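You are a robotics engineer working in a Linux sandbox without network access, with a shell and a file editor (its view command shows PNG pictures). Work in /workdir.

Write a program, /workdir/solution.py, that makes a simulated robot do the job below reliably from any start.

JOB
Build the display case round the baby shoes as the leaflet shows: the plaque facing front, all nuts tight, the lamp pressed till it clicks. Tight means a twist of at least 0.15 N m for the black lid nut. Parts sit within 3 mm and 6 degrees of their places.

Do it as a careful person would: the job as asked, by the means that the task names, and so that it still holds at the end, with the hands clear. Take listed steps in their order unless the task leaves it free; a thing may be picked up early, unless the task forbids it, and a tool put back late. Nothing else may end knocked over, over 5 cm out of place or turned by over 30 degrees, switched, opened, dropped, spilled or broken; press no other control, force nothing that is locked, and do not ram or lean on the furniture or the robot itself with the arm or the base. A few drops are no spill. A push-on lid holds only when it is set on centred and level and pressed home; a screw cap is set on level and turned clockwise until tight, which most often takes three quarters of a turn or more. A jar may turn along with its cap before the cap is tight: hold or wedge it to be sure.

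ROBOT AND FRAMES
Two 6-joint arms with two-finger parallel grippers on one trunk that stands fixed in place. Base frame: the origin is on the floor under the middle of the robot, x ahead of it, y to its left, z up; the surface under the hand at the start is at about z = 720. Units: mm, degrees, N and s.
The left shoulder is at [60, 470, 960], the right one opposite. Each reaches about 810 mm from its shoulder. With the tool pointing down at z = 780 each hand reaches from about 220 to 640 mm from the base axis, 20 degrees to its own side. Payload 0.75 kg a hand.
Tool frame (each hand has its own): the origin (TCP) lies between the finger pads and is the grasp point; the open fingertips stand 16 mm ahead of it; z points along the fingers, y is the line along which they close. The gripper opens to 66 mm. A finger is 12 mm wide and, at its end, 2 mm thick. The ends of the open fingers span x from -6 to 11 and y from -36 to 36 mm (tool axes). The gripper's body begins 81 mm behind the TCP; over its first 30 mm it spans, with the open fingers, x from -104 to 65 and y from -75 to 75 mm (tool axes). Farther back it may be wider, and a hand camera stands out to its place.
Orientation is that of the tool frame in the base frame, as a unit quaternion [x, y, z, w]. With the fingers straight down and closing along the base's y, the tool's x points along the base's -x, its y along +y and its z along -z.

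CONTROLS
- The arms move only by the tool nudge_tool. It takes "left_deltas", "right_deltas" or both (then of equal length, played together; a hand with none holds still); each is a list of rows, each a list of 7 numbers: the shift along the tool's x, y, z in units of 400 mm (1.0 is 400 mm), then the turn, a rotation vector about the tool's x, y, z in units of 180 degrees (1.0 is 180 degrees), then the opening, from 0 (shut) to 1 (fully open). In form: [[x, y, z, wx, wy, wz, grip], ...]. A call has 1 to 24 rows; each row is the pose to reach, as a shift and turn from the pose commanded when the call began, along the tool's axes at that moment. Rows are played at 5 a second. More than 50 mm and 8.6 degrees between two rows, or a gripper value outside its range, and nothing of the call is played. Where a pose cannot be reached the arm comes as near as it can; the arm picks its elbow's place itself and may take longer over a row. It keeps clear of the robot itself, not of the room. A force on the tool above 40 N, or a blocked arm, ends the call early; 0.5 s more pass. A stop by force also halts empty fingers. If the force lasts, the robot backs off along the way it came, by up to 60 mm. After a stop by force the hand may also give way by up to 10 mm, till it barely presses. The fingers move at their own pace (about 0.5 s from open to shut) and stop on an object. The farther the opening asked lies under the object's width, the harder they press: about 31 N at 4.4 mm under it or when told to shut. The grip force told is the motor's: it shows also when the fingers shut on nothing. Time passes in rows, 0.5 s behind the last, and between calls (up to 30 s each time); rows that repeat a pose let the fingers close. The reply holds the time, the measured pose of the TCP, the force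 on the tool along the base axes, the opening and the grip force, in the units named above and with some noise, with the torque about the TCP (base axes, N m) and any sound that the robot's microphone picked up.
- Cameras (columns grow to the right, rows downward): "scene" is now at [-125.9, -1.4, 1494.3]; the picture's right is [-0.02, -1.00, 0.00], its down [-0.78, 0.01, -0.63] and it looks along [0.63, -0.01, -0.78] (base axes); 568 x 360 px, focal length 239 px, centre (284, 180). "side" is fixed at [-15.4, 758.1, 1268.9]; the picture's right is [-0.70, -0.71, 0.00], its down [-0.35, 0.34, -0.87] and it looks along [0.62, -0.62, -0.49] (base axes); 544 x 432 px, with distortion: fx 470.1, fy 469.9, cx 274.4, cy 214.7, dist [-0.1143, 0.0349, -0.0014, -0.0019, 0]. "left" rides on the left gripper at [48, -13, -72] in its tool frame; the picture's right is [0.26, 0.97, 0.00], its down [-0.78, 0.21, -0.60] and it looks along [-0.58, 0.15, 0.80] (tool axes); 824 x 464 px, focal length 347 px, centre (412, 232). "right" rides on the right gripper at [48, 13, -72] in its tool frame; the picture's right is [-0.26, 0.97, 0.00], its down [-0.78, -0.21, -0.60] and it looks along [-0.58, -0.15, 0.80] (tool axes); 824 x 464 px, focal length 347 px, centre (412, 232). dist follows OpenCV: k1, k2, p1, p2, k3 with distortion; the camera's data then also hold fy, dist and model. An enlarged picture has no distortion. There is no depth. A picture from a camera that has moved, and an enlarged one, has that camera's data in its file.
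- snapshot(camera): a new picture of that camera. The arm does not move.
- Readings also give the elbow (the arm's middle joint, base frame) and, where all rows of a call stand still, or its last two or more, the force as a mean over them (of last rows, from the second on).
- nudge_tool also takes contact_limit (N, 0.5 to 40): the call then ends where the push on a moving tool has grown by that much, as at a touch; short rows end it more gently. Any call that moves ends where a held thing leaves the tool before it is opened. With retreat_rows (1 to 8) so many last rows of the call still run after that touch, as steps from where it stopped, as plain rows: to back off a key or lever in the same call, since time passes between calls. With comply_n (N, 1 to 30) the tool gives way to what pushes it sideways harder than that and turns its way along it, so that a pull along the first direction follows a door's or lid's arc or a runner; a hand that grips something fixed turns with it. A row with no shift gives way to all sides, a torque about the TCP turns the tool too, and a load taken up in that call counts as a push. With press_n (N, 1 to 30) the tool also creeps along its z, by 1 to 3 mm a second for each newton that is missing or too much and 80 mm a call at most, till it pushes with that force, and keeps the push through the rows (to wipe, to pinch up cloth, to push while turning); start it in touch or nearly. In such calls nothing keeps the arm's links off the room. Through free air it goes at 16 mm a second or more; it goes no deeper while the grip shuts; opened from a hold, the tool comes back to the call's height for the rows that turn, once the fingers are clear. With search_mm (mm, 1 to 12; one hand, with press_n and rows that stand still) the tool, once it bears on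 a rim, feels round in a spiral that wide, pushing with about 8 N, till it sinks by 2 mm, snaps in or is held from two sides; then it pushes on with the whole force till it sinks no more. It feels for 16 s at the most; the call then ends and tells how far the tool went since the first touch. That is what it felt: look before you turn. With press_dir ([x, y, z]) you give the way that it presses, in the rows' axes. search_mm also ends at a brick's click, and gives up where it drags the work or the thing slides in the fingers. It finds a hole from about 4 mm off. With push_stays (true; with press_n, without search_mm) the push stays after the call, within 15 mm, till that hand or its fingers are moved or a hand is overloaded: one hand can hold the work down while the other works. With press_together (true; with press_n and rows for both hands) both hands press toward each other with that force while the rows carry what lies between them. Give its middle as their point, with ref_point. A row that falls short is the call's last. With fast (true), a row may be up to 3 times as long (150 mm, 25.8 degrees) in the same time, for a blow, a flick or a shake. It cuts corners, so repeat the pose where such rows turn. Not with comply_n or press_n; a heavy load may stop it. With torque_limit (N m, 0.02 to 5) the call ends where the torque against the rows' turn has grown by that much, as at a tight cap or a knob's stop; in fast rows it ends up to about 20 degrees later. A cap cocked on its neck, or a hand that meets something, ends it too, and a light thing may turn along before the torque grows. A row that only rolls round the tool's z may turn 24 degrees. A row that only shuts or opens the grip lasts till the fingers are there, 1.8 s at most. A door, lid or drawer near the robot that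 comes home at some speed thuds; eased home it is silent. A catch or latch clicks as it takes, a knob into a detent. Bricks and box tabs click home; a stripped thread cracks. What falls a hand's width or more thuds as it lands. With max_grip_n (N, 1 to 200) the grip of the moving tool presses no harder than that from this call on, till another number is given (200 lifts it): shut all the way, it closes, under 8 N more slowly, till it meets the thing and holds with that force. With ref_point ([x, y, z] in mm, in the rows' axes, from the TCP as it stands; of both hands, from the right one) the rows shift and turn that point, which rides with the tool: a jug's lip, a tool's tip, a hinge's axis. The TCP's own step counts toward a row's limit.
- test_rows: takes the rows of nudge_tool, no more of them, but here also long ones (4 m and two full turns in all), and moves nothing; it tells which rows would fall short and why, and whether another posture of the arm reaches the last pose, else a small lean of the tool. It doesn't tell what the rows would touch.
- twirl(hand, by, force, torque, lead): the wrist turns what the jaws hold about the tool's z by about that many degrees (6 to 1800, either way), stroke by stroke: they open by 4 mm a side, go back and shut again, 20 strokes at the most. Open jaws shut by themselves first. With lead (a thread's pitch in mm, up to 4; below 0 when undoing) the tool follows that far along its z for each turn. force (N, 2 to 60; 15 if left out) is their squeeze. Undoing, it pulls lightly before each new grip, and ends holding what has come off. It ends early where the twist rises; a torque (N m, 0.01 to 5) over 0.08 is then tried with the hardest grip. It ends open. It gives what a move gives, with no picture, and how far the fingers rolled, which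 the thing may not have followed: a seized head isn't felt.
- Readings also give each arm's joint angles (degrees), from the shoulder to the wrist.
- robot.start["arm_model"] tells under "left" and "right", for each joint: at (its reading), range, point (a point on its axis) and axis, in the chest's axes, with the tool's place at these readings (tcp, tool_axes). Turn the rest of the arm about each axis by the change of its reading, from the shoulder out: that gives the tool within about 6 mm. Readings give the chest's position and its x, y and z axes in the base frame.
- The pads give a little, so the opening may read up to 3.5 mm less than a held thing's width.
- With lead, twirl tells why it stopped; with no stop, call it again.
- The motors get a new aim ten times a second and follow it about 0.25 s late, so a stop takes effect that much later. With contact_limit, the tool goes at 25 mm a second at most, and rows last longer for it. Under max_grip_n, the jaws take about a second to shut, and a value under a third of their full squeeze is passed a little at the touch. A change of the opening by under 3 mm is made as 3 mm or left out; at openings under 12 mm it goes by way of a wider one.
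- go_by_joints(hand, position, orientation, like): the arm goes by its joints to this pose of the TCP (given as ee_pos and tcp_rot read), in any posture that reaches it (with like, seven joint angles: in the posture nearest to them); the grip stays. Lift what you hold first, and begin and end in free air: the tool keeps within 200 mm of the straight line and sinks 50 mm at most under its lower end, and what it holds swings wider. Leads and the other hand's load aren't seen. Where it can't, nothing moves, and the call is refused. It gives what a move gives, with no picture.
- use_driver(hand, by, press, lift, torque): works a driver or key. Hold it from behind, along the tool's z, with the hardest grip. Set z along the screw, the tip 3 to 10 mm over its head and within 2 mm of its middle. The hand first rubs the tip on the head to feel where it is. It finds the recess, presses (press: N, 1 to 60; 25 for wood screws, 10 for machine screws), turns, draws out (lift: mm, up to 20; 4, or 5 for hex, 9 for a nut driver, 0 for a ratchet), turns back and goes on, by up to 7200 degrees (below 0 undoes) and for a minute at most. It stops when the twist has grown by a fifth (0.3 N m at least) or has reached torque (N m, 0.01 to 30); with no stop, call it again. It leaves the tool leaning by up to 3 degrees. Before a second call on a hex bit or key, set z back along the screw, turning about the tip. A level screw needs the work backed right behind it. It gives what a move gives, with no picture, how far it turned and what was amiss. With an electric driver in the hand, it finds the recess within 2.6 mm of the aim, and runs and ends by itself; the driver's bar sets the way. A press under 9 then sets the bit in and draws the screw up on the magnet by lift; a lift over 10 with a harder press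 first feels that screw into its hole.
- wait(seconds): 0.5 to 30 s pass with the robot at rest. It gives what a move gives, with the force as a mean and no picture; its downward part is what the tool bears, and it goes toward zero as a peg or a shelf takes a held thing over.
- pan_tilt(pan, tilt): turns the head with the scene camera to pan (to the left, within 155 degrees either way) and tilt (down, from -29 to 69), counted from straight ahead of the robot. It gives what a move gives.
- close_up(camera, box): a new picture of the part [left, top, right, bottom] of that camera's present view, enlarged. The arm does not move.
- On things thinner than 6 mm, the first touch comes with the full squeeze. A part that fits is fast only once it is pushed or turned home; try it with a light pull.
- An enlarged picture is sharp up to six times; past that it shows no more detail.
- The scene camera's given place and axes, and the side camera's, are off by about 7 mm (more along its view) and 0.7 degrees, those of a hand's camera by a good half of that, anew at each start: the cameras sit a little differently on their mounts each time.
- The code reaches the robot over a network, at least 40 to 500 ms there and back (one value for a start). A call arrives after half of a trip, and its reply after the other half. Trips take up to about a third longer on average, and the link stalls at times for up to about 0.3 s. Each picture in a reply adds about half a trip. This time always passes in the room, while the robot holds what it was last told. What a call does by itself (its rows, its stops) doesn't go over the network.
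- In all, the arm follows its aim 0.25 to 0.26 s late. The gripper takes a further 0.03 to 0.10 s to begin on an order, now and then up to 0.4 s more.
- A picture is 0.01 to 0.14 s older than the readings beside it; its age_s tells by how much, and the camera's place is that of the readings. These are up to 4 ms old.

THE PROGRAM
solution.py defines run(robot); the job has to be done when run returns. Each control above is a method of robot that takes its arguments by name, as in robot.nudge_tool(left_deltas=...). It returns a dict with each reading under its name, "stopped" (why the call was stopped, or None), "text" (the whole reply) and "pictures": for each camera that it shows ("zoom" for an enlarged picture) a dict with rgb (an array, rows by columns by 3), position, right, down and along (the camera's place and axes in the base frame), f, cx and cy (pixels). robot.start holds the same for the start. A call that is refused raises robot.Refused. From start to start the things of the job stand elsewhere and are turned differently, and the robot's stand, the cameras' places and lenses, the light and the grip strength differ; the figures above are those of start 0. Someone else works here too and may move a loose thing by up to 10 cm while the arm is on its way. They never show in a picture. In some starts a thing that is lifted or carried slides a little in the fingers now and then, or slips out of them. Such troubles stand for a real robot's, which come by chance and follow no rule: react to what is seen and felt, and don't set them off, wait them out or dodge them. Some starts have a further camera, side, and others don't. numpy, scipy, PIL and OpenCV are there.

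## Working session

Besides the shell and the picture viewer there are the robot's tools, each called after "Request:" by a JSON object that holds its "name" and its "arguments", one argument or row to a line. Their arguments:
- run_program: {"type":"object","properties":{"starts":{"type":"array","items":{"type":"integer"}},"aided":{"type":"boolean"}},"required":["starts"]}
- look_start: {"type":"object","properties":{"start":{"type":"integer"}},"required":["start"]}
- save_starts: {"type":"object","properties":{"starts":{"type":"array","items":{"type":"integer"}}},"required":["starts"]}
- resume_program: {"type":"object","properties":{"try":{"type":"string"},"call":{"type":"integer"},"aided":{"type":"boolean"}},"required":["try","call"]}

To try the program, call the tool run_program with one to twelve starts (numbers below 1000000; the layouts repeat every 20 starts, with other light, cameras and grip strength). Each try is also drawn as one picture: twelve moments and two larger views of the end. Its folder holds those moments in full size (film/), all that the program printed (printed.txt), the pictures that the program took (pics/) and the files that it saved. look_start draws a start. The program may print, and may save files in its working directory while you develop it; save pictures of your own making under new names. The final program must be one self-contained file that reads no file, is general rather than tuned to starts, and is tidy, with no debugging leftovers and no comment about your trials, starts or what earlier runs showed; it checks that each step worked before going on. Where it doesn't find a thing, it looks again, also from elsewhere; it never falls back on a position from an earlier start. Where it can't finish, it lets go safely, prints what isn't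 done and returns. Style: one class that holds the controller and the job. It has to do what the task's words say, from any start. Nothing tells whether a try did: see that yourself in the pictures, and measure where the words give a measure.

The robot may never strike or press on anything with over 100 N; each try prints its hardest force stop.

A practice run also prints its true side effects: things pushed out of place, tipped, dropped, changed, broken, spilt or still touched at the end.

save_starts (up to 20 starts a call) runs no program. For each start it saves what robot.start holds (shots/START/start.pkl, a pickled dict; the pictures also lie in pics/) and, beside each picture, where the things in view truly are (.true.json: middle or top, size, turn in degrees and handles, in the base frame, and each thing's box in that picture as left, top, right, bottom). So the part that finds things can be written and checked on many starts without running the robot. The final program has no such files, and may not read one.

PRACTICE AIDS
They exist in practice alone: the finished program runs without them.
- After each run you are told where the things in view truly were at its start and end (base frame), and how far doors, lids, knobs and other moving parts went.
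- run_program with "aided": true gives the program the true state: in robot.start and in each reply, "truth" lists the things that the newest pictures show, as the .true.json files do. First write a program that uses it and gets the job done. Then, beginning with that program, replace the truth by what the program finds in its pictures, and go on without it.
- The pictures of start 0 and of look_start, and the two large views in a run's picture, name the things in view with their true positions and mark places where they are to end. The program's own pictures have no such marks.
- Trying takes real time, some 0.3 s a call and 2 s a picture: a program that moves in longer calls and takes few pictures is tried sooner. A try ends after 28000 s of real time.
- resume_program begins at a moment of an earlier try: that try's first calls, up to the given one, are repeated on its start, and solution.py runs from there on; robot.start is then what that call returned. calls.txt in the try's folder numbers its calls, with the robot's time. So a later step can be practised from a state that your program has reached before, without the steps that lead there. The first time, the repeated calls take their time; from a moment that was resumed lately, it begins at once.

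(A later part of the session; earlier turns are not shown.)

```bash
cd /workdir && cat src/i_skills.py | head -330
```

```text
    # ------------------------------------------------------------ taking things

    def calibrate(self, arm):
        """Measures the camera against the fingers, and the arm against the base."""
        fingers = node(arm.tool, shift(), kind=kind('fingers', finger_edges(OPEN), [NOTHING], 360))
        toward = unit(np.r_[where(self.base)[:2, 3] - arm.shoulder[:2], 0])
        heading, seen = np.arctan2(toward[1], toward[0]) / DEG, 0
        self.make_way(arm)
        for back, height, yaw, tilt, arm.opening in ((170, 190, 0, 0, OPEN), (90, 150, 50, -5, 40), (20, 170, 150, -25, 24),
                                                     (110, 150, -55, 10, OPEN)):
            turn = spin(Z, heading + yaw * arm.side) @ spin(Y, -tilt) @ DOWN
            self.travel(arm, frame(where(self.base)[:3, 3] - back * toward + height * Z) @ turn)
            view = self.snapshot(arm.camera)
            self.observe(view, fingers, model=finger_edges(arm.gap))
            seen += self.see_case(view)
        if seen < 2:
            raise RuntimeError(f'the {arm.name} hand does not see the base')

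    def settle(self, arm, goal):
        for tolerance in (1.2, 2.5, 3.5):
            if np.linalg.norm(self.miss(arm, goal)[:3]) > tolerance:
                self.follow(arm, [goal])

    def reach_for(self, arm, thing, grasp, opening, distances):
        """Brings the open fingers round a thing, looking at it from these distances on the way; tells whether it was there."""
        def goal(distance):
            return self.within_reach(arm, self.leaned(arm, where(thing) @ grasp) @ shift(z=-distance))

        arm.opening = OPEN if thing.parent is None else opening
        self.travel(arm, goal(distances[0]))
        for distance in distances[1:] + (7,):
            if not self.look(arm, thing)[0] and thing.parent is None:
                return False
            arm.opening = opening
            self.move(arm, goal(distance), pace=16)
        self.move(arm, goal(0), pace=8)
        self.settle(arm, goal(0))
        if np.linalg.norm(self.miss(arm, goal(0))[:3]) > 4.5:
            arm.shunned.append(goal(0))
            raise RuntimeError(f'the fingers do not get round the {thing.kind.name}')
        return True

    def squeeze(self, arm, sort):
        self.set_opening(arm, 0)
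        if not least_gap(sort) < arm.gap < sort.width * 1.45 + 3:
            arm.shunned.append(where(arm.tool))
            raise RuntimeError(f'the fingers missed the {sort.name}')

    def close_on(self, arm, thing, grasp):
        """Shuts the fingers on a thing, which they draw to their middle."""
        self.squeeze(arm, thing.kind)
        off = step_between(shift(), frame(-PAD) @ inverse(where(arm.tool)) @ where(thing) @ grasp @ frame(PAD))
        self.note('  closed off', off, 'gap', arm.gap, 'force', arm.reply[arm.name + '_grip_force'])
        thing.parent, thing.pose, arm.held = arm.grip, frame(-PAD) @ inverse(grasp), thing
        arm.grip.pose = nudged(frame(PAD), off * [1, 0, 1, 0, 1, 0])
        self.admit(thing, np.zeros(6))
        self.admit(arm.grip, [1.0, 0.4, 1.0, 1.0, 2.0, 1.0 if thing.kind.period else 0.1])

    def pick(self, plan):
        arm, thing = plan.arm, plan.thing
        above = thing.kind.height - plan.grasp[2, 3] + 28
        self.make_way(arm)
        if not self.reach_for(arm, thing, plan.grasp, plan.opening, (above + 45, above)):
            arm.shunned.append(where(thing) @ plan.grasp)
            self.mirages.append((thing.kind.name, where(thing)[:3, 3]))
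            self.lose(thing)
            raise RuntimeError(f'the {thing.kind.name} is not where it was')
        thing.home = where(thing)
        self.close_on(arm, thing, plan.grasp)
        self.move(arm, self.within_reach(arm, shift(z=35) @ where(arm.tool)), pace=10)
        self.look(arm, thing)

    def withdraw(self, arm, distance):
        """Opens the fingers where they press on something, and draws them back."""
        if arm.opening < arm.gap - 1.5:
            self.set_opening(arm, arm.gap + 10)
        self.move(arm, self.within_reach(arm, where(arm.tool) @ shift(z=-distance)), pace=16, learn=False)

    def pass_on(self, giver, passing):
        taker, thing = passing.arm, giver.held
        self.travel(giver, passing.meeting @ self.in_hand(giver))
        self.look(giver, thing)
        self.reach_for(taker, thing, passing.grasp, min(thing.kind.width + 20, OPEN), (60, 35))
        self.close_on(taker, thing, passing.grasp)
        giver.held = None
        self.set_opening(giver, min(thing.kind.width + 20, OPEN))
        self.withdraw(giver, 60)
        self.make_way(taker)
        self.look(taker, thing)

    # ------------------------------------------------------------ putting things in

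    def in_hand(self, arm):
        """The tool's pose in the frame of the thing that it holds."""
        return inverse(arm.grip.pose @ arm.held.pose)

    def carrying(self, arm, pose):
        """The tool's pose when the thing that it holds has this pose in the base's frame."""
        return where(self.base) @ pose @ self.in_hand(arm)

    def on_base(self, thing):
        return inverse(where(self.base)) @ where(thing)

    def offset(self, thing, seat):
        """The step from a seat to where the thing's middle is, in the base's axes."""
        middle = frame(seat[:3, 3] + thing.kind.height / 2 * Z)
        return step_between(middle, self.on_base(thing) @ inverse(seat) @ middle)

    def guided(self, spot, seat):
        """The seat, moved as far as the parts that form its opening lie off their own."""
        if not spot.guides:
            return seat
        level = seat[2, 3] + spot.depth
        meant = np.array([np.r_[guide.seats[0, :2, 3], level] for guide in spot.guides])
        found = np.array([apply(self.on_base(guide.thing), Z * (level - guide.seats[0, 2, 3])) for guide in spot.guides])
        turn = np.cross(unit(meant[0] - meant[-1]), unit(found[0] - found[-1]))[2]
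        return shift(*(found - meant).mean(0)[:2]) @ seat @ frame(turn=Z * turn)

    def touched(self, arm):
        """Allows for what may have given way at a touch."""
        self.loosen(self.base, [0.3, 0.3, 0, 0, 0, 0.15])
        self.loosen(arm.grip, [0.15, 0, 0.15, 0.1, 1.8 if arm.held.kind.pane else 0.6, 0.1])
        for guide in self.other(arm).watched[1:]:
            self.loosen(guide, [0.1, 0.1, 0.1, 0.15, 0.15, 0.6])

    def watch(self, arm, guides):
        """Turns the other hand's camera on the face of the held pane, which its own hand sees only edge on."""
        other, pane = self.other(arm), arm.held
        half = pane.kind.solids[..., 0].max()
        points = apply(where(pane), list(itertools.product((-half, half), (0,), (-70, -40, -10, 30))))
        stand = self.vantage([other], points, [side * where(pane)[:3, 1] + Z / 2 for side in (1, -1)], arm)
        self.note('  watch', stand and (apply(inverse(where(pane)) @ stand.pose, other.camera.pose[:3, 3]), stand.pose[:3, 3]))
        if stand is not None:
            other.opening = OPEN
            self.travel(other, stand.pose)
            self.look(other, pane)
            other.watched = [pane] + guides

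    def feel_in(self, arm, up, down, feet, spread, pivot=(0, 0, 0)):
        """Lowers the held thing from the pose up to the pose down until its feet go in; tells whether they did.

        Each try is made where the opening most likely lies, given where the feet have met its rim so far. spread is the
        doubt about the opening, as a shift along the thing's x and y and a turn about the pivot.
        """
        thing, feet = arm.held, np.array(feet, float)
        about = up @ frame(pivot)
        draws = np.random.default_rng(0).normal(size=(300, 3)) * spread * np.repeat([1, 2], 150)[:, None]
        guesses = [about @ shift(x, y) @ spin(Z, yaw) @ inverse(about) for x, y, yaw in np.vstack([np.zeros(3), draws])]
        openings = np.array([apply(guess @ down, feet)[:, :2] for guess in guesses])
        near = np.exp(-np.linalg.norm(openings[:, None] - openings, axis=3).max(2) ** 2 / thing.kind.play ** 2 / 2)
        odds, sunk = np.ones(len(guesses)), apply(down, feet)[:, 2].mean() + 2.6
        for attempt in range(12):
            aside = guesses[(near @ odds).argmax() if attempt else 0]
            self.follow(arm, [self.carrying(arm, shift(z=2.5) @ aside @ up)], learn=attempt == 0)
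            self.follow(arm, [self.carrying(arm, aside @ up)])
            self.follow(arm, self.line(self.carrying(arm, aside @ up), self.carrying(arm, aside @ down), 3), learn=False)
            self.touched(arm)
            if thing.kind.pane or attempt % 4 == 3:
                self.study(arm, thing)
            landed = apply(self.on_base(thing), feet)
            self.note('  hop', attempt, 'aim', (apply(aside @ down, feet) - apply(down, feet))[0, :2], 'landed', (landed - apply(down, feet)).ravel(), 'F', arm.reply[arm.name + '_force'], 'grip', step_between(frame(PAD), arm.grip.pose))
            if landed[:, 2].mean() < sunk:
                return True
            odds *= 1 - 0.85 * np.exp(-(np.linalg.norm(openings - landed[:, :2], axis=2).max(1) / thing.kind.play) ** 4)
        return False

    def feel_in_level(self, arm, seat, mouth):
        feet = arm.held.kind.feet
        yaw = 0.5 / np.abs(feet).max() / DEG if len(feet) > 1 else 0
        return self.feel_in(arm, shift(z=mouth + 2) @ seat, shift(z=mouth - 4.5) @ seat, feet, [0.5, 0.5, yaw])

    def feel_in_by_ends(self, arm, seat, mouth):
        """Puts one corner of a pane into its groove, holds it in there and lowers the other."""
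        half = arm.held.kind.solids[..., 0].max()

        def leaning(end, along, height, rise):
            return seat @ shift(end * half + end * along, 0, mouth + height) @ spin(Y, end * rise / (2 * half) / DEG) @ shift(-end * half)

        end = min((1, -1), key=lambda end: self.strain(arm, self.carrying(arm, leaning(end, 0, 4, 10))))
        first, second = (end * half, 0, 0), (-end * half, 0, 0)
        return (self.feel_in(arm, leaning(end, -1.0, 2, 10), leaning(end, -1.0, -5, 10), [first], [0.3, 0.6, 0])
                and self.feel_in(arm, leaning(end, 1.0, -6, 8.5), leaning(end, 1.0, -6, 0), [second], [0, 0, 0.35 / half / DEG], first))

    def lower(self, arm, seat, height, floor):
        """Lowers the held thing in steps to this height over its seat, or onto the floor; tells whether it came along."""
        thing, now = arm.held, self.offset(arm.held, seat)[2]
        for goal in np.linspace(now, height, int(np.ceil(max(now - height, 1) / 14)) + 1)[1:]:
            for push in (0, 5):
                self.move(arm, self.carrying(arm, shift(z=goal - push) @ seat), pace=6, learn=False)
                self.touched(arm)
                if thing.kind.pane or push:
                    self.study(arm, thing)
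                self.note('  lower', goal - push, self.offset(thing, seat), 'F', arm.reply[arm.name + '_force'])
                if self.offset(thing, seat)[2] < max(goal + 3.5, floor + 2.5):
                    break
            else:
                return False
        return True

    def hover(self, arm, spot, seat, height):
        """Holds the thing this high over its seat and measures it there."""
        self.move(arm, self.within_reach(arm, self.carrying(arm, shift(z=height) @ seat)), pace=8)
        self.study(arm, *[guide.thing for guide in spot.guides], arm.held)

    def insert(self, arm, spot, seat):
        """Brings the held thing down into its seat."""
        thing, guides = arm.held, [guide.thing for guide in spot.guides]
        by_ends = len(guides) == 2
        if np.linalg.norm(self.offset(thing, seat)[:2]) > 10:
            self.travel(arm, self.carrying(arm, shift(z=spot.depth + 30) @ seat))
            self.study(arm, *guides, thing)
        self.hover(arm, spot, seat, spot.depth + (16 if by_ends else 10))
        if by_ends:
            self.watch(arm, guides)
        if not spot.mouths and not self.lower(arm, seat, -2.5, 1):
            raise RuntimeError(f'something is in the way of the {thing.kind.name}')
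        for mouth, height in zip(spot.mouths, [mouth + 5 for mouth in spot.mouths[1:]] + [spot.rest - 2.5]):
            for attempt in range(4):
                if attempt or by_ends or mouth < spot.depth:
                    self.hover(arm, spot, seat, mouth + 8)
                feel_in = self.feel_in_by_ends if by_ends else self.feel_in_level
                if feel_in(arm, self.guided(spot, seat), mouth) and self.lower(arm, seat, height, spot.rest):
                    break
            else:
                arm.shunned.append(where(arm.tool))
                self.move(arm, self.within_reach(arm, self.carrying(arm, shift(z=spot.depth + 15) @ seat)), pace=8)
                raise RuntimeError(f'the {thing.kind.name} does not go in')
        self.note('seated', self.offset(thing, seat))

    def release(self, arm):
        """Takes the push off the held thing, lets it go, draws back and looks where it stays."""
        self.send(arm, [self.aim_for(arm, arm.joints, np.zeros(6))] * 2)
        thing, depth, arm.held = arm.held, arm.held.kind.height - self.in_hand(arm)[2, 3], None
        thing.parent, thing.pose = self.base, self.on_base(thing)
        self.admit(thing, [1, 1, 1, 1, 1, 1.5])
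        self.withdraw(arm, depth + 36)
        self.set_opening(arm, max(arm.opening, 40))
        self.loosen(self.base, [0.5, 0.5, 0, 0, 0, 0.3])
        return self.study(arm, thing)[0]

    def sits(self, thing, spot):
        """Whether a thing lies in its place."""
        off = min((self.offset(thing, seat) for seat in spot.seats), key=lambda off: abs(off[5]))
        self.note('released', off)
        return np.hypot(*off[:2]) < 3.5 and off[2] < spot.rest + 3 and np.hypot(*off[3:5]) < 6 and (abs(off[5]) < 6 or not spot.kind.period)

    def level(self, thing, seat):
        """Takes a released thing to lie flat at the height of this seat."""
        thing.pose = shift(*thing.pose[:2, 3], seat[2, 3]) @ spin(Z, yaw_of(thing.pose))
        self.admit(thing, [1, 1, 0.3, 0.2, 0.2, 1])

    def leave_loose(self, thing):
        thing.parent, thing.pose = None, where(thing)
        self.admit(thing, [1.5, 1.5, 0.7, 0.7, 0.7, 2])

    def set_aside(self, arm):
        """Puts the held thing back in its stand, or else on the nearest free spot."""
        thing, sort, obstacles = arm.held, arm.held.kind, self.obstacles(arm.held)
        poses = sorted(self.free_spots(thing), key=lambda pose: np.linalg.norm(pose[:3, 3] - where(thing)[:3, 3]))
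        spots = [self.resting_place(sort, thing.home, sort.stand_solids[..., 2].max())] if len(sort.stand_solids) else []
        spots += [self.resting_place(sort, pose @ spin(Z, turn)) for pose in poses for turn in (0, 180)]
        options = ((spot, seat) for spot in spots for seat in spot.seats for tool in [self.carrying(arm, seat)]
                   if self.strain(arm, np.array([tool, shift(z=30) @ tool])).max() < 2
                   and self.crowding(arm, [tool], sort.width + 8, obstacles) < np.inf)
        for spot, seat in itertools.islice(options, 3):
            try:
                self.insert(arm, spot, seat)
                break
            except RuntimeError:
                if arm.held is None:
                    raise
        else:
            self.lower(arm, self.on_base(thing), -200, -200)
        self.release(arm)
        self.leave_loose(thing)

    # ------------------------------------------------------------ the job

    def fill(self, spot):
        """Brings a part to its place, by way of a resting place or the other hand where it has to."""
        def loose():
            return [thing for thing in self.things if thing.kind is spot.kind and thing.parent is None]

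        while spot.thing is None:
            if not loose() or not all(thing.sought for thing in self.lost):
                self.search()
            plan = self.plan(loose(), spot)
            if plan is None:
                for thing in loose():
                    self.lose(thing)
                raise RuntimeError(f'no {spot.kind.name} is found within reach')
            arm, thing = plan.arm, plan.thing
            self.pick(plan)
            if plan.passing is not None:
                self.pass_on(arm, plan.passing)
                arm = plan.passing.arm
            self.insert(arm, plan.spot, plan.seat)
            seen = self.release(arm)
            self.note('  seen', seen)
            if plan.spot is spot and not self.sits(thing, spot):
                self.leave_loose(thing)
                raise RuntimeError(f'the {spot.kind.name} does not sit in its place')
            if plan.spot is not spot or spot.kind is LID:
                self.level(thing, plan.seat)
            if plan.spot is spot:
                spot.thing = thing
            else:
                self.leave_loose(thing)

    def tighten(self, spot):
        """Screws a nut down stroke by stroke, until its twist stops the hand twice at the same place."""
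        nut, plan = spot.thing, self.turning_plan(spot)
        if plan is None:
            raise RuntimeError('no hand can turn the nut')
        arm, grasps, opening = plan.arm, plan.grasps, NUT.width + 12
        self.note('TURN', arm.name, 'tilt', -np.degrees(np.arcsin(np.hypot(*grasps[0][:2, 2]))), 'rows', len(grasps) - 1)
        self.make_way(arm)
        turned, stopped = 0.0, False
        while turned < 2600:
            nut.pose = shift(z=spot.rest) @ spot.seats[0]
            self.admit(nut, [0.3, 0.3, 0.7, 0.2, 0.2, 0])
            if turned == 0 or stopped:
                self.reach_for(arm, nut, grasps[0], opening, (45, 25))
            else:
                self.follow(arm, list(where(nut) @ grasps[-2::-1]))
                self.look(arm, nut)
                self.settle(arm, where(nut) @ grasps[0])
            self.squeeze(arm, NUT)
            before = where(arm.tool)
```

```bash
cd /workdir && cat src/i_skills.py | tail -n +330; cat src/z_run.txt; cat build.py; cat dev/log.py; cat dev/r1.py; cat dev/sub.py
```

```text
            before = where(arm.tool)
            reply = self.follow(arm, list(where(nut) @ grasps[1:]), learn=False, torque_limit=0.27 if turned < 1800 else 0.18)
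            angle = max((30 - yaw_of(where(arm.tool) @ inverse(before))) % 360 - 30, 1)
            self.note('  stroke', angle, turned, 'z', self.offset(nut, spot.seats[0]), 'gap', arm.gap, reply[arm.name + '_force'], reply[arm.name + '_torque'], reply['stopped'])
            turned, spot.rest = turned + angle, max(spot.rest - angle / 360, 0)
            self.loosen(self.base, [0.2, 0.2, 0, 0, 0, 0.15])
            self.set_opening(arm, opening)
            tight, stopped = stopped and angle < 35, 'torque' in (reply['stopped'] or '')
            if reply['stopped']:
                self.withdraw(arm, 40)
            if tight and stopped:
                return
        raise RuntimeError('the nut does not get tight')

    def press(self, spot, clicks):
        """Presses the lamp with the shut fingertips, harder each time, until more than so many clicks have been heard."""
        lamp = spot.thing
        touches = np.array([shift(z=LAMP.height) @ spin(Z, turn) @ spin(Y, -tilt) @ DOWN @ shift(-PAD[0], 0, -16)
                            for turn in range(0, 360, 15) for tilt in range(-45, 1, 5)])
        poses = frame(where(lamp)[:3, 3]) @ touches
        costs = np.array([np.maximum(self.strain(arm, poses), self.strain(arm, shift(z=25) @ poses)) for arm in self.arms])
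        side, index = np.unravel_index(np.argmin(costs + 8 * (1 + touches[:, 2, 2])), costs.shape)
        arm = self.arms[side]

        def touch(height):
            return frame(where(lamp)[:3, 3] + height * Z) @ touches[index]

        self.make_way(arm)
        arm.opening = 0
        self.travel(arm, touch(25))
        self.study(arm, lamp)
        self.move(arm, touch(4), touch(0), pace=5)
        for push in (8, 14, 20, 26, 32):
            self.send(arm, [self.aim_for(arm, self.joints_for(arm, touch(-2)), np.eye(6)[1], push)] * 3)
            self.note('  press', push, self.miss(arm, touch(0)), arm.reply[arm.name + '_force'], 'clicks', self.clicks - clicks)
            if self.clicks > clicks and push >= 20:
                break
        self.move(arm, touch(35), pace=6, learn=False)
        if self.clicks == clicks:
            arm.shunned.append(touch(0))
            raise RuntimeError('the lamp does not click')

    def free_hands(self):
        """Draws the empty hands back, and sets down what a hand holds."""
        for arm in self.arms:
            if arm.held is None and not arm.parked:
                self.withdraw(arm, 45)
        for arm in self.arms:
            if arm.held is not None:
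                self.make_way(arm)
                self.set_aside(arm)

    def persist(self, work, *arguments, tries=6):
        """Does a piece of work, and begins it again after a setback."""
        for attempt in range(tries):
            try:
                if attempt:
                    self.free_hands()
                return work(*arguments)
            except (RuntimeError, self.robot.Refused) as error:
                setback = error
                print(f'Setback: {setback}.')
                self.note('SETBACK', setback)
        raise RuntimeError(setback)

    def complete(self, spot):
        clicks = self.clicks
        self.persist(self.fill, spot)
        if spot.kind is NUT:
            self.persist(self.tighten, spot)
        if spot.kind is LAMP:
            self.persist(self.press, spot, clicks)
        spot.done = True

    def stand_clear(self):
        self.free_hands()
        for arm in self.arms:
            self.park(arm)

    def build(self):
        spots = [spot for step in self.steps for spot in step]
        try:
            self.survey()
            for arm in self.arms:
                self.persist(self.calibrate, arm, tries=2)
            for spot in spots:
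                self.complete(spot)
        except (RuntimeError, self.robot.Refused) as error:
            print(f'Giving up: {error}.')
        try:
            self.persist(self.stand_clear, tries=3)
        except RuntimeError:
            print('The hands could not be drawn clear.')
        undone = [spot.kind.name for spot in spots if not spot.done]
        print('Not done: ' + ', '.join(undone) + '.' if undone else 'The display case is built.')


def run(robot):
    DisplayCase(robot).build()
import glob,sys,re
tail=sys.argv[1:]
src=''.join(open(f).read() for f in sorted(glob.glob('src/[a-z]_*.py')))
if not tail: src=''.join(l for l in src.splitlines(True) if not l.lstrip().startswith('self.note('))+open('src/z_run.txt').read()
for t in tail: src+='\n\n'+open(t).read()
compile(src,'solution.py','exec'); open('solution.py','w').write(src); print(len(src.splitlines()),'lines')
import pickle,time,os,traceback
np.set_printoptions(precision=1,suppress=True,linewidth=220)
class Spy:
    def __init__(s,robot,job): s.r,s.job,s.n,s.t=robot,job,0,0; s.start=robot.start; s.Refused=robot.Refused
    def __getattr__(s,name):
        def call(**kw):
            r=getattr(s.r,name)(**kw); s.n+=1; s.t=r.get('time_s',s.t)
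            extra={k:v for k,v in kw.items() if k not in('left_deltas','right_deltas','position','orientation','press_dir','camera','box')}
            if name not in('snapshot','close_up'):
                txt=' | '.join(l for l in r['text'].splitlines() if l.strip() and not l.startswith(('time_s','left_','right_','chest','head pan')))
                if r['stopped'] or 'heard' in r['text']: s.job.note('   CALL',name,extra,'stopped',r['stopped'],txt[:500])
            return r
        return call
class Dev(DisplayCase):
    def __init__(s,robot):
        s.f=open('log.txt','w'); os.makedirs('ov',exist_ok=True); s.robot=Spy(robot,s); s.cur=None; s.kept=[]; s.moves=[]
        if 'scene' not in robot.start.get('pictures',{}): robot.start['pictures']=pickle.load(open('/workdir/shots/0/start.pkl','rb'))['pictures']
        super().__init__(s.robot)
    def note(s,*a):
        print(f'[{s.robot.n} t{s.robot.t:.0f}]',*[np.round(x,2) if isinstance(x,(float,np.floating)) else x for x in a],file=s.f,flush=True)
    def snapshot(s,camera,box=None):
        v=super().snapshot(camera,box); v.n=s.robot.n; return v
    def sight(s,view,thing,model=None):
        f=super().sight(view,thing,model); f.view,f.thing,f.model=view,thing,thing.kind.model if model is None else model; s.last=f; return f
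    def believe(s,fit): s.last=fit; super().believe(fit)
    def observe(s,view,thing,loose=None,errors=None,model=None):
        start=inverse(where(view.camera))@where(thing)
        ok=super().observe(view,thing,loose,errors,model); f=s.last
        if f.shown>0: s.note('     see',view.camera.name,thing.kind.name,'ok' if ok else 'NO',f'm{f.match:.2f} n{f.shown:.0f}',f.step,'sd',np.sqrt(np.diag(f.doubt)))
        if hasattr(view,'n') and f.shown>0:
            to=inverse(where(view.camera))
            solids=apply(to,np.vstack([s.obstacles(thing,True)]+[s.arm_solids(a,a.camera is not view.camera) for a in s.arms if thing.parent is not a.tool]))
            if s.cur is None or s.cur[0] is not view: s.cur=(view,np.ascontiguousarray(view.image[...,::-1]))
            im=s.cur[1]
            for u in visible_samples(view,f.model,f.pose,solids,5).pixels.round().astype(int): im[u[1]:u[1]+2,u[0]:u[0]+2]=((0,255,0) if thing is s.base else (255,255,0)) if ok else (0,0,255)
            cv2.putText(im,str(view.n),(4,20),0,.7,(255,0,255),2); cv2.imwrite(f'ov/{view.n:04d}.jpg',im,[1,85])
            s.kept.append(dict(n=view.n,f=view.f,centre=view.centre,name=thing.kind.name,start=start,prior=f.prior,pose=f.pose,ok=ok,match=f.match,solids=solids.astype(np.float32),held=any(a.held is thing for a in s.arms),cam=view.camera.name,gap=[a.gap for a in s.arms],tool=[to@where(a.tool) for a in s.arms]))
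        return ok
    def plan(s,things,spot):
        p=super().plan(things,spot)
        if p: s.note('PLAN',spot.kind.name,spot.seats[0][:3,3],p.arm.name,'tilt',-np.degrees(np.arcsin(p.grasp[2,0])),'hold',apply(p.grasp,PAD),'cost',p.cost,'pass' if p.passing else '', 'relay' if p.spot is not spot else '')
        return p
    def follow(s,arm,poses,learn=True,**o):
        q0,tr=arm.joints.copy(),arm.trim.copy(); r=super().follow(arm,poses,learn,**o)
        s.moves.append(dict(n=s.robot.n,arm=arm.name,q0=q0,want=s.joints_for(arm,poses[-1]),prev=s.joints_for(arm,poses[-2]) if len(poses)>1 else q0,got=arm.joints.copy(),aim=backward(arm.shoulder,arm.command),trim=tr,learn=learn,miss=where(arm.tool)[:3,3]-poses[-1][:3,3],k=len(poses),held=arm.held and arm.held.kind.name,F=r[arm.name+'_force'],M=r[arm.name+'_torque'],step=arm.in_step))
        return r
    def save(s):
        class P(pickle.Pickler):
            def persistent_id(_,o): return next((k for k,v in globals().items() if v is o),None) if isinstance(o,Record) and hasattr(o,'period') else None
        for a in s.arms: a.reply={k:v for k,v in a.reply.items() if k!='pictures'}
        P(open(f'ck{s.robot.n}.pkl','wb')).dump(({k:v for k,v in vars(s).items() if k not in('f','robot','cur','kept','last','moves','steps','survey','calibrate')},[[(p.thing,p.done,p.rest) for p in st] for st in s.steps],s.robot.n))
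    def load(s,path):
        class U(pickle.Unpickler):
            def persistent_load(_,k): return globals()[k]
        d,th,s.robot.n=U(open(path,'rb')).load(); vars(s).update(d)
        for st,t in zip(s.steps,th):
            for p,x in zip(st,t): p.thing,p.done,p.rest=x
    def finish(s):
        pickle.dump(s.moves,open('moves.pkl','wb'))
        pickle.dump(s.kept,open('kept.pkl','wb')); s.note('END cpu',time.process_time())
    def complete(s,spot):
        if spot.done: return
        s.save()
        try: super().complete(spot)
        except RuntimeError as e:
            s.note('FAIL',e); print('FAIL',spot.kind.name,e); s.fails=getattr(s,'fails',0)+1
            if s.fails>1 or spot.kind is POST or spot.kind is LID: raise
            s.persist(s.free_hands,tries=2)
def attempt(job,resume=None):
    if resume: job.load(resume); job.survey=lambda:None; job.calibrate=lambda a:None; sv=vars(job).copy()
    try: job.build()
    except Exception: job.note('CRASH',traceback.format_exc()); print(traceback.format_exc())
    finally: job.finish()
def run(robot):
    attempt(Dev(robot))
def sub(f,a,b,n=1):
    f='/workdir/'+f; s=open(f).read(); assert a in s,(f,a); open(f,'w').write(s.replace(a,b) if n==0 else s.replace(a,b,n))
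def cut(f,a,b,new):
    f='/workdir/'+f; s=open(f).read(); i=s.index(a); j=len(s) if b is None else s.index(b,i+1); open(f,'w').write(s[:i]+new+s[j:])
```

```bash
cd /workdir && grep -vE "     see|hop|lower|stroke|  seen|closed off|torque grew" runs/017_start205/log.txt | cut -c1-190 | head -120
```

```text
[11 t5] found shoe [ -72.2 -235.6  -22. ] scene 0.83 49.33
[11 t5] found shoe [   5.7 -235.7  -22. ] scene 0.82 48.0
[11 t5] found green panel [ 171.1 -270.   -22.1] scene 0.83 52.62
[11 t5] found lid [ 79.9 279.5 -10.2] scene 0.76 133.3
[11 t5] found post [146.8 -89.9 -22. ] scene 0.82 102.83
[11 t5] found post [146.5 -30.2 -22.1] scene 0.8 100.14
[11 t5] found post [145.8  29.7 -22. ] scene 0.78 98.11
[11 t5] found post [146.8  89.7 -21.9] scene 0.75 93.94
[11 t5] found long pane [ 134.7 -270.1  -22. ] scene 0.69 67.58
[11 t5] found short pane [  65.2 -270.   -22. ] scene 0.7 72.17
[11 t5] found short pane [ 100.2 -270.2  -22. ] scene 0.7 70.95
[11 t5] found plaque [  -0.2 -364.7  -22.1] scene 0.63 72.07
[11 t5] found lamp [-120.6  116.6  -21.1] scene 0.94 66.33
[11 t5] found nut [-69.7 338.8 -22. ] scene 0.92 33.92
[11 t5] found nut [-69.8 232.9 -22. ] scene 0.92 33.39
[11 t5] found nut [-72.7 372.8 -22. ] scene 0.92 34.1
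[11 t5] found nut [-75.7 299.9 -22. ] scene 0.91 33.68
[11 t5] found cube [  55.  -402.1  -22. ] scene 0.84 38.4
[30 t50] PLAN shoe [32. 26. -4.] right tilt -20.0 hold [ 0.   0.  15.9] cost 1.79  
[50 t74] seated [ 0.9  0.2  1.3  0.2 -0.1  0.1]
[56 t79] released [ 1.   0.4  1.3 -0.4  0.5  0.8]
[56 t79] PLAN shoe [-32.  26.  -4.] right tilt 5.0 hold [ 0.   0.  14.5] cost 2.19  
[76 t102] seated [ 0.3 -1.   0.9 -0.2  0.  -0. ]
[82 t107] released [ 0.5 -0.9  1.1 -0.5 -0.4 -0.2]
[82 t107] PLAN plaque [-36. -71.  -8.] right tilt -15.0 hold [-10.    0.   22.5] cost 0.63  
[104 t129] seated [-0.2  0.4  0.2 -0.1  0.1  0.1]
[110 t134] released [ 0.3 -0.1 -0.  -0.3  0.2 -0.5]
[110 t134] PLAN cube [ 28. -71.  -8.] right tilt -5.0 hold [ 0.   0.  17.5] cost 1.04  
[130 t156] seated [-0.5 -0.3  0.3 -0.3  0.2  0. ]
[136 t160] released [ 0.1 -0.   1.3 -0.7 -0.6 -0.2]
[136 t160] PLAN post [  70.  -105.    -4.5] right tilt -15.0 hold [ 0.   0.  56.5] cost 0.77  
[169 t201] seated [ 0.5 -0.1 -0.9  0.  -0.1 -0. ]
[175 t205] released [ 0.1 -0.4 -1.2 -0.1  0.6 -0.3]
[175 t205] PLAN post [ 70.  105.   -4.5] left tilt -20.0 hold [ 0.   0.  56.9] cost 0.93  
[209 t250] seated [ 0.5  0.2 -1.5  0.1  0.2  0. ]
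[215 t256] released [ 0.4  0.5 -1.7  0.   0.3  0.3]
[215 t256] PLAN post [ -70.  -105.    -4.5] right tilt -30.0 hold [ 0.   0.  72.5] cost 2.18  
[270 t307] SETBACK the post does not go in
[277 t312] seated [ 0.1 -1.  -2.9 -0.3 -0.1 -0.2]
[283 t317] PLAN post [ -70.  -105.    -4.5] right tilt 0.0 hold [ 0.  0. 55.] cost 0.13  
[314 t346] seated [ 0.  -0.  -1.2 -0.   0.2  0.1]
[320 t351] released [ 0.3  0.1 -1.4 -0.2  0.3 -0. ]
[320 t351] PLAN post [-70.  105.   -4.5] left tilt -30.0 hold [ 0.   0.  72.5] cost 2.6  
[354 t393] seated [ 0.1  0.5 -1.8  0.   0.3  0. ]
[360 t398] released [-0.2  0.6 -1.4  0.   0.1 -0.1]
[360 t398] PLAN green panel [70.  0.  0.] right tilt -15.0 hold [-15.    0.   58.5] cost 2.15  
[378 t419]   watch (array([ 29.1, 218.5, 166. ]), array([331.5,  18.7, 967. ]))
[444 t450] seated [0.3 1.4 0.4 0.2 0.  0.1]
[451 t455] released [ 0.4  1.4  0.2  0.2 -0.1  0. ]
[451 t455] PLAN short pane [  0. 105.   0.] right tilt -25.0 hold [-45.    0.   59.3] cost 5.13 pass 
[483 t506]   watch (array([ 29.2, 260.6, 101.2]), array([383.2, -71.9, 926.6]))
[625 t581] seated [ 2.7 -1.1 -0.3 -0.5 -3.7  0.1]
[632 t586] released [ 2.3 -1.7  0.1 -0.8 -2.8  1.2]
[632 t586] PLAN short pane [   0. -105.    0.] right tilt 0.0 hold [ 0.  0. 57.] cost 0.19  
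[650 t611]   watch (array([-26.4, 260.6, 102. ]), array([390.7,  65.8, 932.8]))
[692 t634] seated [ 0.8  0.1 -0.1 -0.  -0.1 -0.2]
[699 t639] released [-0.   0.  -0.2 -0.1 -0.  -0.3]
[699 t639] PLAN long pane [-70.   0.   0.] right tilt 0.0 hold [ 0.  0. 57.] cost 0.16  
[715 t660]   watch (array([107.4, 238. , 103.6]), array([175.9,  73.7, 932.6]))
[757 t682] seated [0.5 0.9 0.4 0.2 0.2 0.1]
[764 t687] released [-0.1  1.   0.4  0.2 -0.7  0.1]
[764 t687] PLAN lid [ 0.   0.  76.5] left tilt -10.0 hold [ 0.   0.  13.5] cost 0.37  
[787 t717] seated [ 0.4 -1.   0.8 -0.3 -0.4  0. ]
[793 t722] released [ 0.7 -0.6  0.3 -0.1  0.4  0.1]
[793 t722] PLAN nut [  70.  -105.    81.5] left tilt -40.0 hold [ 0.   0.  10.4] cost 4.93  
[815 t760] seated [ 0.4 -0.4  4.1 -0.3  0.   0.2]
[821 t765] released [ 0.1 -0.1  3.4 -0.5 -0.3 -1.2]
[821 t765] TURN right tilt -0.0 rows 20
[897 t918] PLAN nut [ 70.  105.   81.5] left tilt 0.0 hold [0.  0.  7.5] cost 2.14  
[921 t945] seated [-0.5  0.6  4.6  0.1  0.2 -0.1]
[927 t950] released [-0.3  0.4  4.1  0.3 -0.2 -0.8]
[927 t950] TURN left tilt -0.0 rows 20
[1003 t1100] PLAN nut [ -70.  -105.    81.5] left tilt -20.0 hold [0.  0.  9.4] cost 2.93  
[1008 t1107] SETBACK the nut is not where it was
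[1017 t1111] found nut [  5.1 259.7 -22. ] scene 0.91 31.13
[1017 t1111] PLAN nut [ -70.  -105.    81.5] left tilt -20.0 hold [0.  0.  9.4] cost 2.9  
[1038 t1138] seated [-0.3 -0.3  4.9  0.2  0.  -0.1]
[1044 t1144] released [-0.2  0.3  5.1  0.8  0.1  3.6]
[1044 t1144] TURN right tilt -0.0 rows 20
[1121 t1302] PLAN nut [-70.  105.   81.5] left tilt 5.0 hold [0. 0. 8.] cost 2.46  
[1142 t1326] seated [-0.6  0.3  5.1  0.1  0.1 -0. ]
[1148 t1330] released [-0.7  0.4  4.7  0.3 -0.3 -2.2]
[1148 t1330] TURN left tilt -0.0 rows 20
[1226 t1484] PLAN lamp [ 0.   0.  81.5] right tilt -20.0 hold [ 0.   0.  18.9] cost 2.59  
[1248 t1515] seated [ 1.1 -0.1  4.2  0.2 -0.3  0.2]
[1254 t1519] released [ 1.5  0.3  5.6  2.6 -1.9  0.3]
[1259 t1525]   press 8 [ 0.9  0.  -0.3 -0.   0.1 -0.1] [1.0, 2.2, 15.1] clicks 0
[1260 t1526]    CALL nudge_tool {} stopped None right joints allow a turn about the tool's z of: [310.0, -30.0] | heard: snap
[1260 t1526]   press 14 [ 0.6  0.2  0.6 -0.   0.  -0.1] [-0.3, -0.1, 20.4] clicks 1
[1261 t1527]   press 20 [ 0.6  0.2  0.7 -0.   0.  -0. ] [-2.7, -4.8, 24.9] clicks 1
[1265 t1538] END cpu 53.38
```

```bash
cd /workdir && grep -vE "     see|hop|lower|stroke|  seen|closed off|torque grew" runs/017_start203/log.txt | cut -c1-190 | head -150
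```

```text
[11 t6] found shoe [  -9.9 -236.1  -22.1] scene 0.85 49.53
[11 t6] found shoe [ -71.9 -235.7  -22. ] scene 0.82 47.31
[11 t6] found green panel [ 170.1 -269.5  -22.1] scene 0.75 44.54
[11 t6] found lid [ 79.5 279.4 -10.2] scene 0.76 121.39
[11 t6] found post [146.7 -30.1 -22.1] scene 0.79 97.69
[11 t6] found post [146.8 -90.1 -22.1] scene 0.77 95.65
[11 t6] found post [146.3  30.1 -22. ] scene 0.83 102.53
[11 t6] found post [146.8  89.7 -22. ] scene 0.81 102.13
[11 t6] found long pane [ 135.3 -270.1  -22. ] scene 0.81 76.41
[11 t6] found short pane [  65.5 -270.3  -22. ] scene 0.7 70.52
[11 t6] found short pane [ 100.5 -270.3  -22.1] scene 0.69 69.28
[11 t6] found plaque [   0.3 -364.9  -22.2] scene 0.65 70.03
[11 t6] found lamp [-54.3 161.2 -22. ] scene 0.87 52.76
[11 t6] found nut [-69.8 391.5 -22. ] scene 0.94 32.13
[11 t6] found nut [-69.8 285.7 -22. ] scene 0.92 31.64
[11 t6] found nut [-69.8 338.6 -22. ] scene 0.92 31.81
[11 t6] found nut [-69.8 232.7 -22. ] scene 0.92 31.34
[11 t6] found cube [  62.1 -445.1  -30.4] scene 0.7 29.41
[30 t55] PLAN shoe [32. 26. -4.] right tilt -20.0 hold [15.   0.  15.9] cost 4.81  
[50 t84] seated [-0.5  0.7  1.6  0.2  0.2  0.2]
[56 t89] released [ 0.5  1.   2.1  1.8 -0.2 -0.5]
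[56 t89] PLAN shoe [-32.  26.  -4.] right tilt 15.0 hold [15.   0.  15.5] cost 1.83  
[76 t117] seated [ 0.2  0.8  1.2  0.2 -0.3  0. ]
[82 t122] released [ 1.4  1.4  2.2  2.2 -0.4 -0.2]
[82 t122] PLAN plaque [-36. -71.  -8.] right tilt 5.0 hold [-10.    0.   21.5] cost 0.73  
[102 t150] seated [-0.3 -0.7 -0.1 -0.3  0.1  0.1]
[108 t155] released [ 0.2 -0.3 -0.1 -0.2  0.2 -0.1]
[108 t155] PLAN cube [ 28. -71.  -8.] right tilt 10.0 hold [ 0.  0. 18.] cost 1.19  
[132 t186] seated [ 1.6 -0.3  0.  -0.  -0.4 -0.1]
[138 t191] released [ 0.6  0.3 -1.2  0.3  0.9 -0.1]
[138 t191] PLAN post [  70.  -105.    -4.5] right tilt -30.0 hold [ 0.   0.  72.5] cost 2.24  
[171 t239] seated [ 0.6  0.1 -1.2  0.  -0.1 -0. ]
[177 t244] released [-0.3 -0.2 -1.  -0.1  0.1  0. ]
[177 t244] PLAN post [ 70.  105.   -4.5] left tilt -30.0 hold [ 0.   0.  72.5] cost 2.03  
[187 t264]    CALL nudge_tool {} stopped stopped in row 5 (left hand): the held thing left the tool; the commanded pose is now the measured one left joints allow a turn about the tool's z of
[187 t264] SETBACK the post slipped out of the fingers
[198 t273] found post [143.7  91.  -22. ] scene 0.81 103.22
[198 t273] PLAN post [ 70.  105.   -4.5] left tilt -30.0 hold [ 0.   0.  72.5] cost 1.93  
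[233 t326] seated [ 0.5  0.7 -0.5 -0.1  0.   0.2]
[239 t331] released [-0.1  0.4 -1.1  0.1  0.2  0.6]
[239 t331] PLAN post [ -70.  -105.    -4.5] left tilt -40.0 hold [ 0.   0.  72.9] cost 4.66  
[276 t394] seated [ 0.4 -0.4 -1.1 -0.1  0.   0.1]
[282 t399] released [ 0.5 -0.7 -1.4  0.1 -0.1  0. ]
[282 t399] PLAN post [-70.  105.   -4.5] right tilt -45.0 hold [ 0.  0. 73.] cost 5.08  
[319 t459] seated [-0.2  0.  -1.2 -0.1  0.2 -0.1]
[325 t464] released [-0.3 -0.1 -1.4 -0.2  0.2  0.1]
[325 t464] PLAN green panel [70.  0.  0.] right tilt -30.0 hold [-15.    0.   59.5] cost 4.26  
[341 t485]   watch (array([-16.9, 225.6,  19.2]), array([396.2,   7. , 867.2]))
[383 t515] seated [ -2.8  -8.2  -7.6 -16.5   3.9   1. ]
[390 t522] released [ -3.7  -8.7  -9.  -15.8   3.5   0.8]
[390 t522] SETBACK the green panel does not sit in its place
[392 t526] PLAN green panel [70.  0.  0.] right tilt -45.0 hold [-15.   0.  60.] cost 4.77  
[408 t545]   watch (array([ 37.7, 202.3,  80.2]), array([416.1,  42.1, 908.4]))
[454 t578] seated [-0.   1.7  0.   0.2 -0.4  0.1]
[461 t584] released [ 0.1  1.7 -0.1  0.  -0.7 -0.3]
[461 t584] PLAN short pane [  0. 105.   0.] right tilt -40.0 hold [-45.    0.   59.9] cost 5.09 pass 
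[493 t638]   watch (array([ 27.8, 260.3, 102.4]), array([448.8, -55.7, 931.9]))
[535 t668] seated [-0.8  0.3  0.8  0.1 -0.1 -0.1]
[542 t675] released [-1.2 -0.   0.7  0.6 -0.  -0.2]
[542 t675] PLAN short pane [   0. -105.    0.] right tilt 0.0 hold [ 0.  0. 57.] cost 0.18  
[559 t700]   watch (array([-21. , 260.6, 103. ]), array([454.9,  87.6, 933.3]))
[601 t732] seated [ 0.3 -0.9 -0.7 -0.   0.2  0. ]
[608 t738] released [ 0.9 -0.1 -0.9 -0.   0.2 -0.3]
[608 t738] PLAN long pane [-70.   0.   0.] right tilt 5.0 hold [ 0.   0.  57.5] cost 0.46  
[624 t762]   watch (array([ 45.8, 256.3, 105.2]), array([224. ,  50.4, 930.5]))
[666 t792] seated [ 0.2  0.9  0.3  0.1  0.1 -0.1]
[673 t798] released [ 0.3  1.   0.1  0.2 -0.1 -0.1]
[673 t798] PLAN lid [ 0.   0.  76.5] left tilt -15.0 hold [ 0.  0. 14.] cost 0.62  
[720 t859] seated [ 0.2  0.4  0.3 -0.1 -0.2  0.1]
[726 t864] released [-0.1  0.5 -0.  -0.   0.3  0.2]
[726 t864] PLAN nut [  70.  -105.    81.5] left tilt 45.0 hold [ 0.   0.  10.5] cost 7.15  
[746 t902] seated [-0.1 -0.   4.5 -0.  -0.  -0. ]
[752 t907] released [-0.5  0.3  4.2  0.   0.   0.5]
[752 t907] TURN right tilt -10.0 rows 20
[849 t1102] PLAN nut [ 70.  105.   81.5] left tilt -10.0 hold [0.  0.  8.5] cost 2.42  
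[871 t1134] seated [0.2 0.4 4.9 0.2 0.1 0.1]
[877 t1139] released [ 0.5  0.3  5.3  0.   0.7 -3.7]
[877 t1139] TURN left tilt -5.0 rows 20
[887 t1155] SETBACK the fingers do not get round the nut
[888 t1156] TURN left tilt -5.0 rows 20
[983 t1352] PLAN nut [ -70.  -105.    81.5] left tilt -25.0 hold [0.  0.  9.8] cost 3.34  
[988 t1359] SETBACK the nut is not where it was
[997 t1364] found nut [ 176.1 -229.3  -24.4] scene 0.65 13.77
[997 t1364] PLAN nut [ -70.  -105.    81.5] left tilt -25.0 hold [0.  0.  9.8] cost 3.39  
[1001 t1373] SETBACK the nut is not where it was
[1012 t1384] found nut [-73.6 394.3 -21.9] left 0.93 43.3
[1012 t1384] PLAN nut [ -70.  -105.    81.5] left tilt -25.0 hold [0.  0.  9.8] cost 3.4  
[1016 t1390] SETBACK the nut is not where it was
[1027 t1400] found nut [-73.4 394.  -21.8] left 0.85 37.04
[1027 t1400] PLAN nut [ -70.  -105.    81.5] left tilt -30.0 hold [ 0.  0. 10.] cost 3.41  
[1050 t1431] seated [ 0.1  0.1  6.1 -0.  -0.3 -0. ]
[1056 t1436] released [-0.2 -0.   6.3  0.3 -0.2 -1. ]
[1056 t1436] TURN right tilt -0.0 rows 20
[1143 t1624] SETBACK no nut is found within reach
[1153 t1631] found nut [ 177.6 -318.2  -24.2] scene 0.59 12.87
[1153 t1631] PLAN nut [-70.  105.   81.5] right tilt -50.0 hold [ 0.   0.  10.6] cost 6.96  
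[1156 t1642] SETBACK the nut is not where it was
[1208 t1746] found nut [-74.4 340.7 -21.8] left 0.91 41.05
[1208 t1746] PLAN nut [-70.  105.   81.5] left tilt 0.0 hold [0.  0.  7.5] cost 2.09  
[1227 t1768] seated [-0.7  0.2  5.5  0.1  0.2  0.1]
[1233 t1773] released [-1.   0.2  5.2  0.2 -0.2 -0.8]
[1233 t1773] TURN left tilt -0.0 rows 20
[1300 t1925] PLAN lamp [ 0.   0.  81.5] left tilt -20.0 hold [ 0.   0.  18.9] cost 2.1  
[1321 t1950] seated [ 0.  -0.   2.7 -0.1 -0.1  0.1]
[1327 t1955] released [ 0.5  0.3  3.3  0.  -1.3 -0. ]
[1332 t1961]   press 8 [ 0.6 -1.2 -0.4  0.1  0.1 -0. ] [-3.0, 4.6, 12.5] clicks 0
[1333 t1963]    CALL nudge_tool {} stopped None left joints allow a turn about the tool's z of: [320.0, -20.0] | heard: snap
[1333 t1963]   press 14 [ 0.  -1.   0.8  0.2  0.2 -0.1] [1.9, -2.3, 20.7] clicks 1
[1334 t1964]   press 20 [ 0.1 -1.2  1.   0.3  0.3 -0. ] [2.0, -0.3, 28.7] clicks 1
[1337 t1972] END cpu 80.75
```

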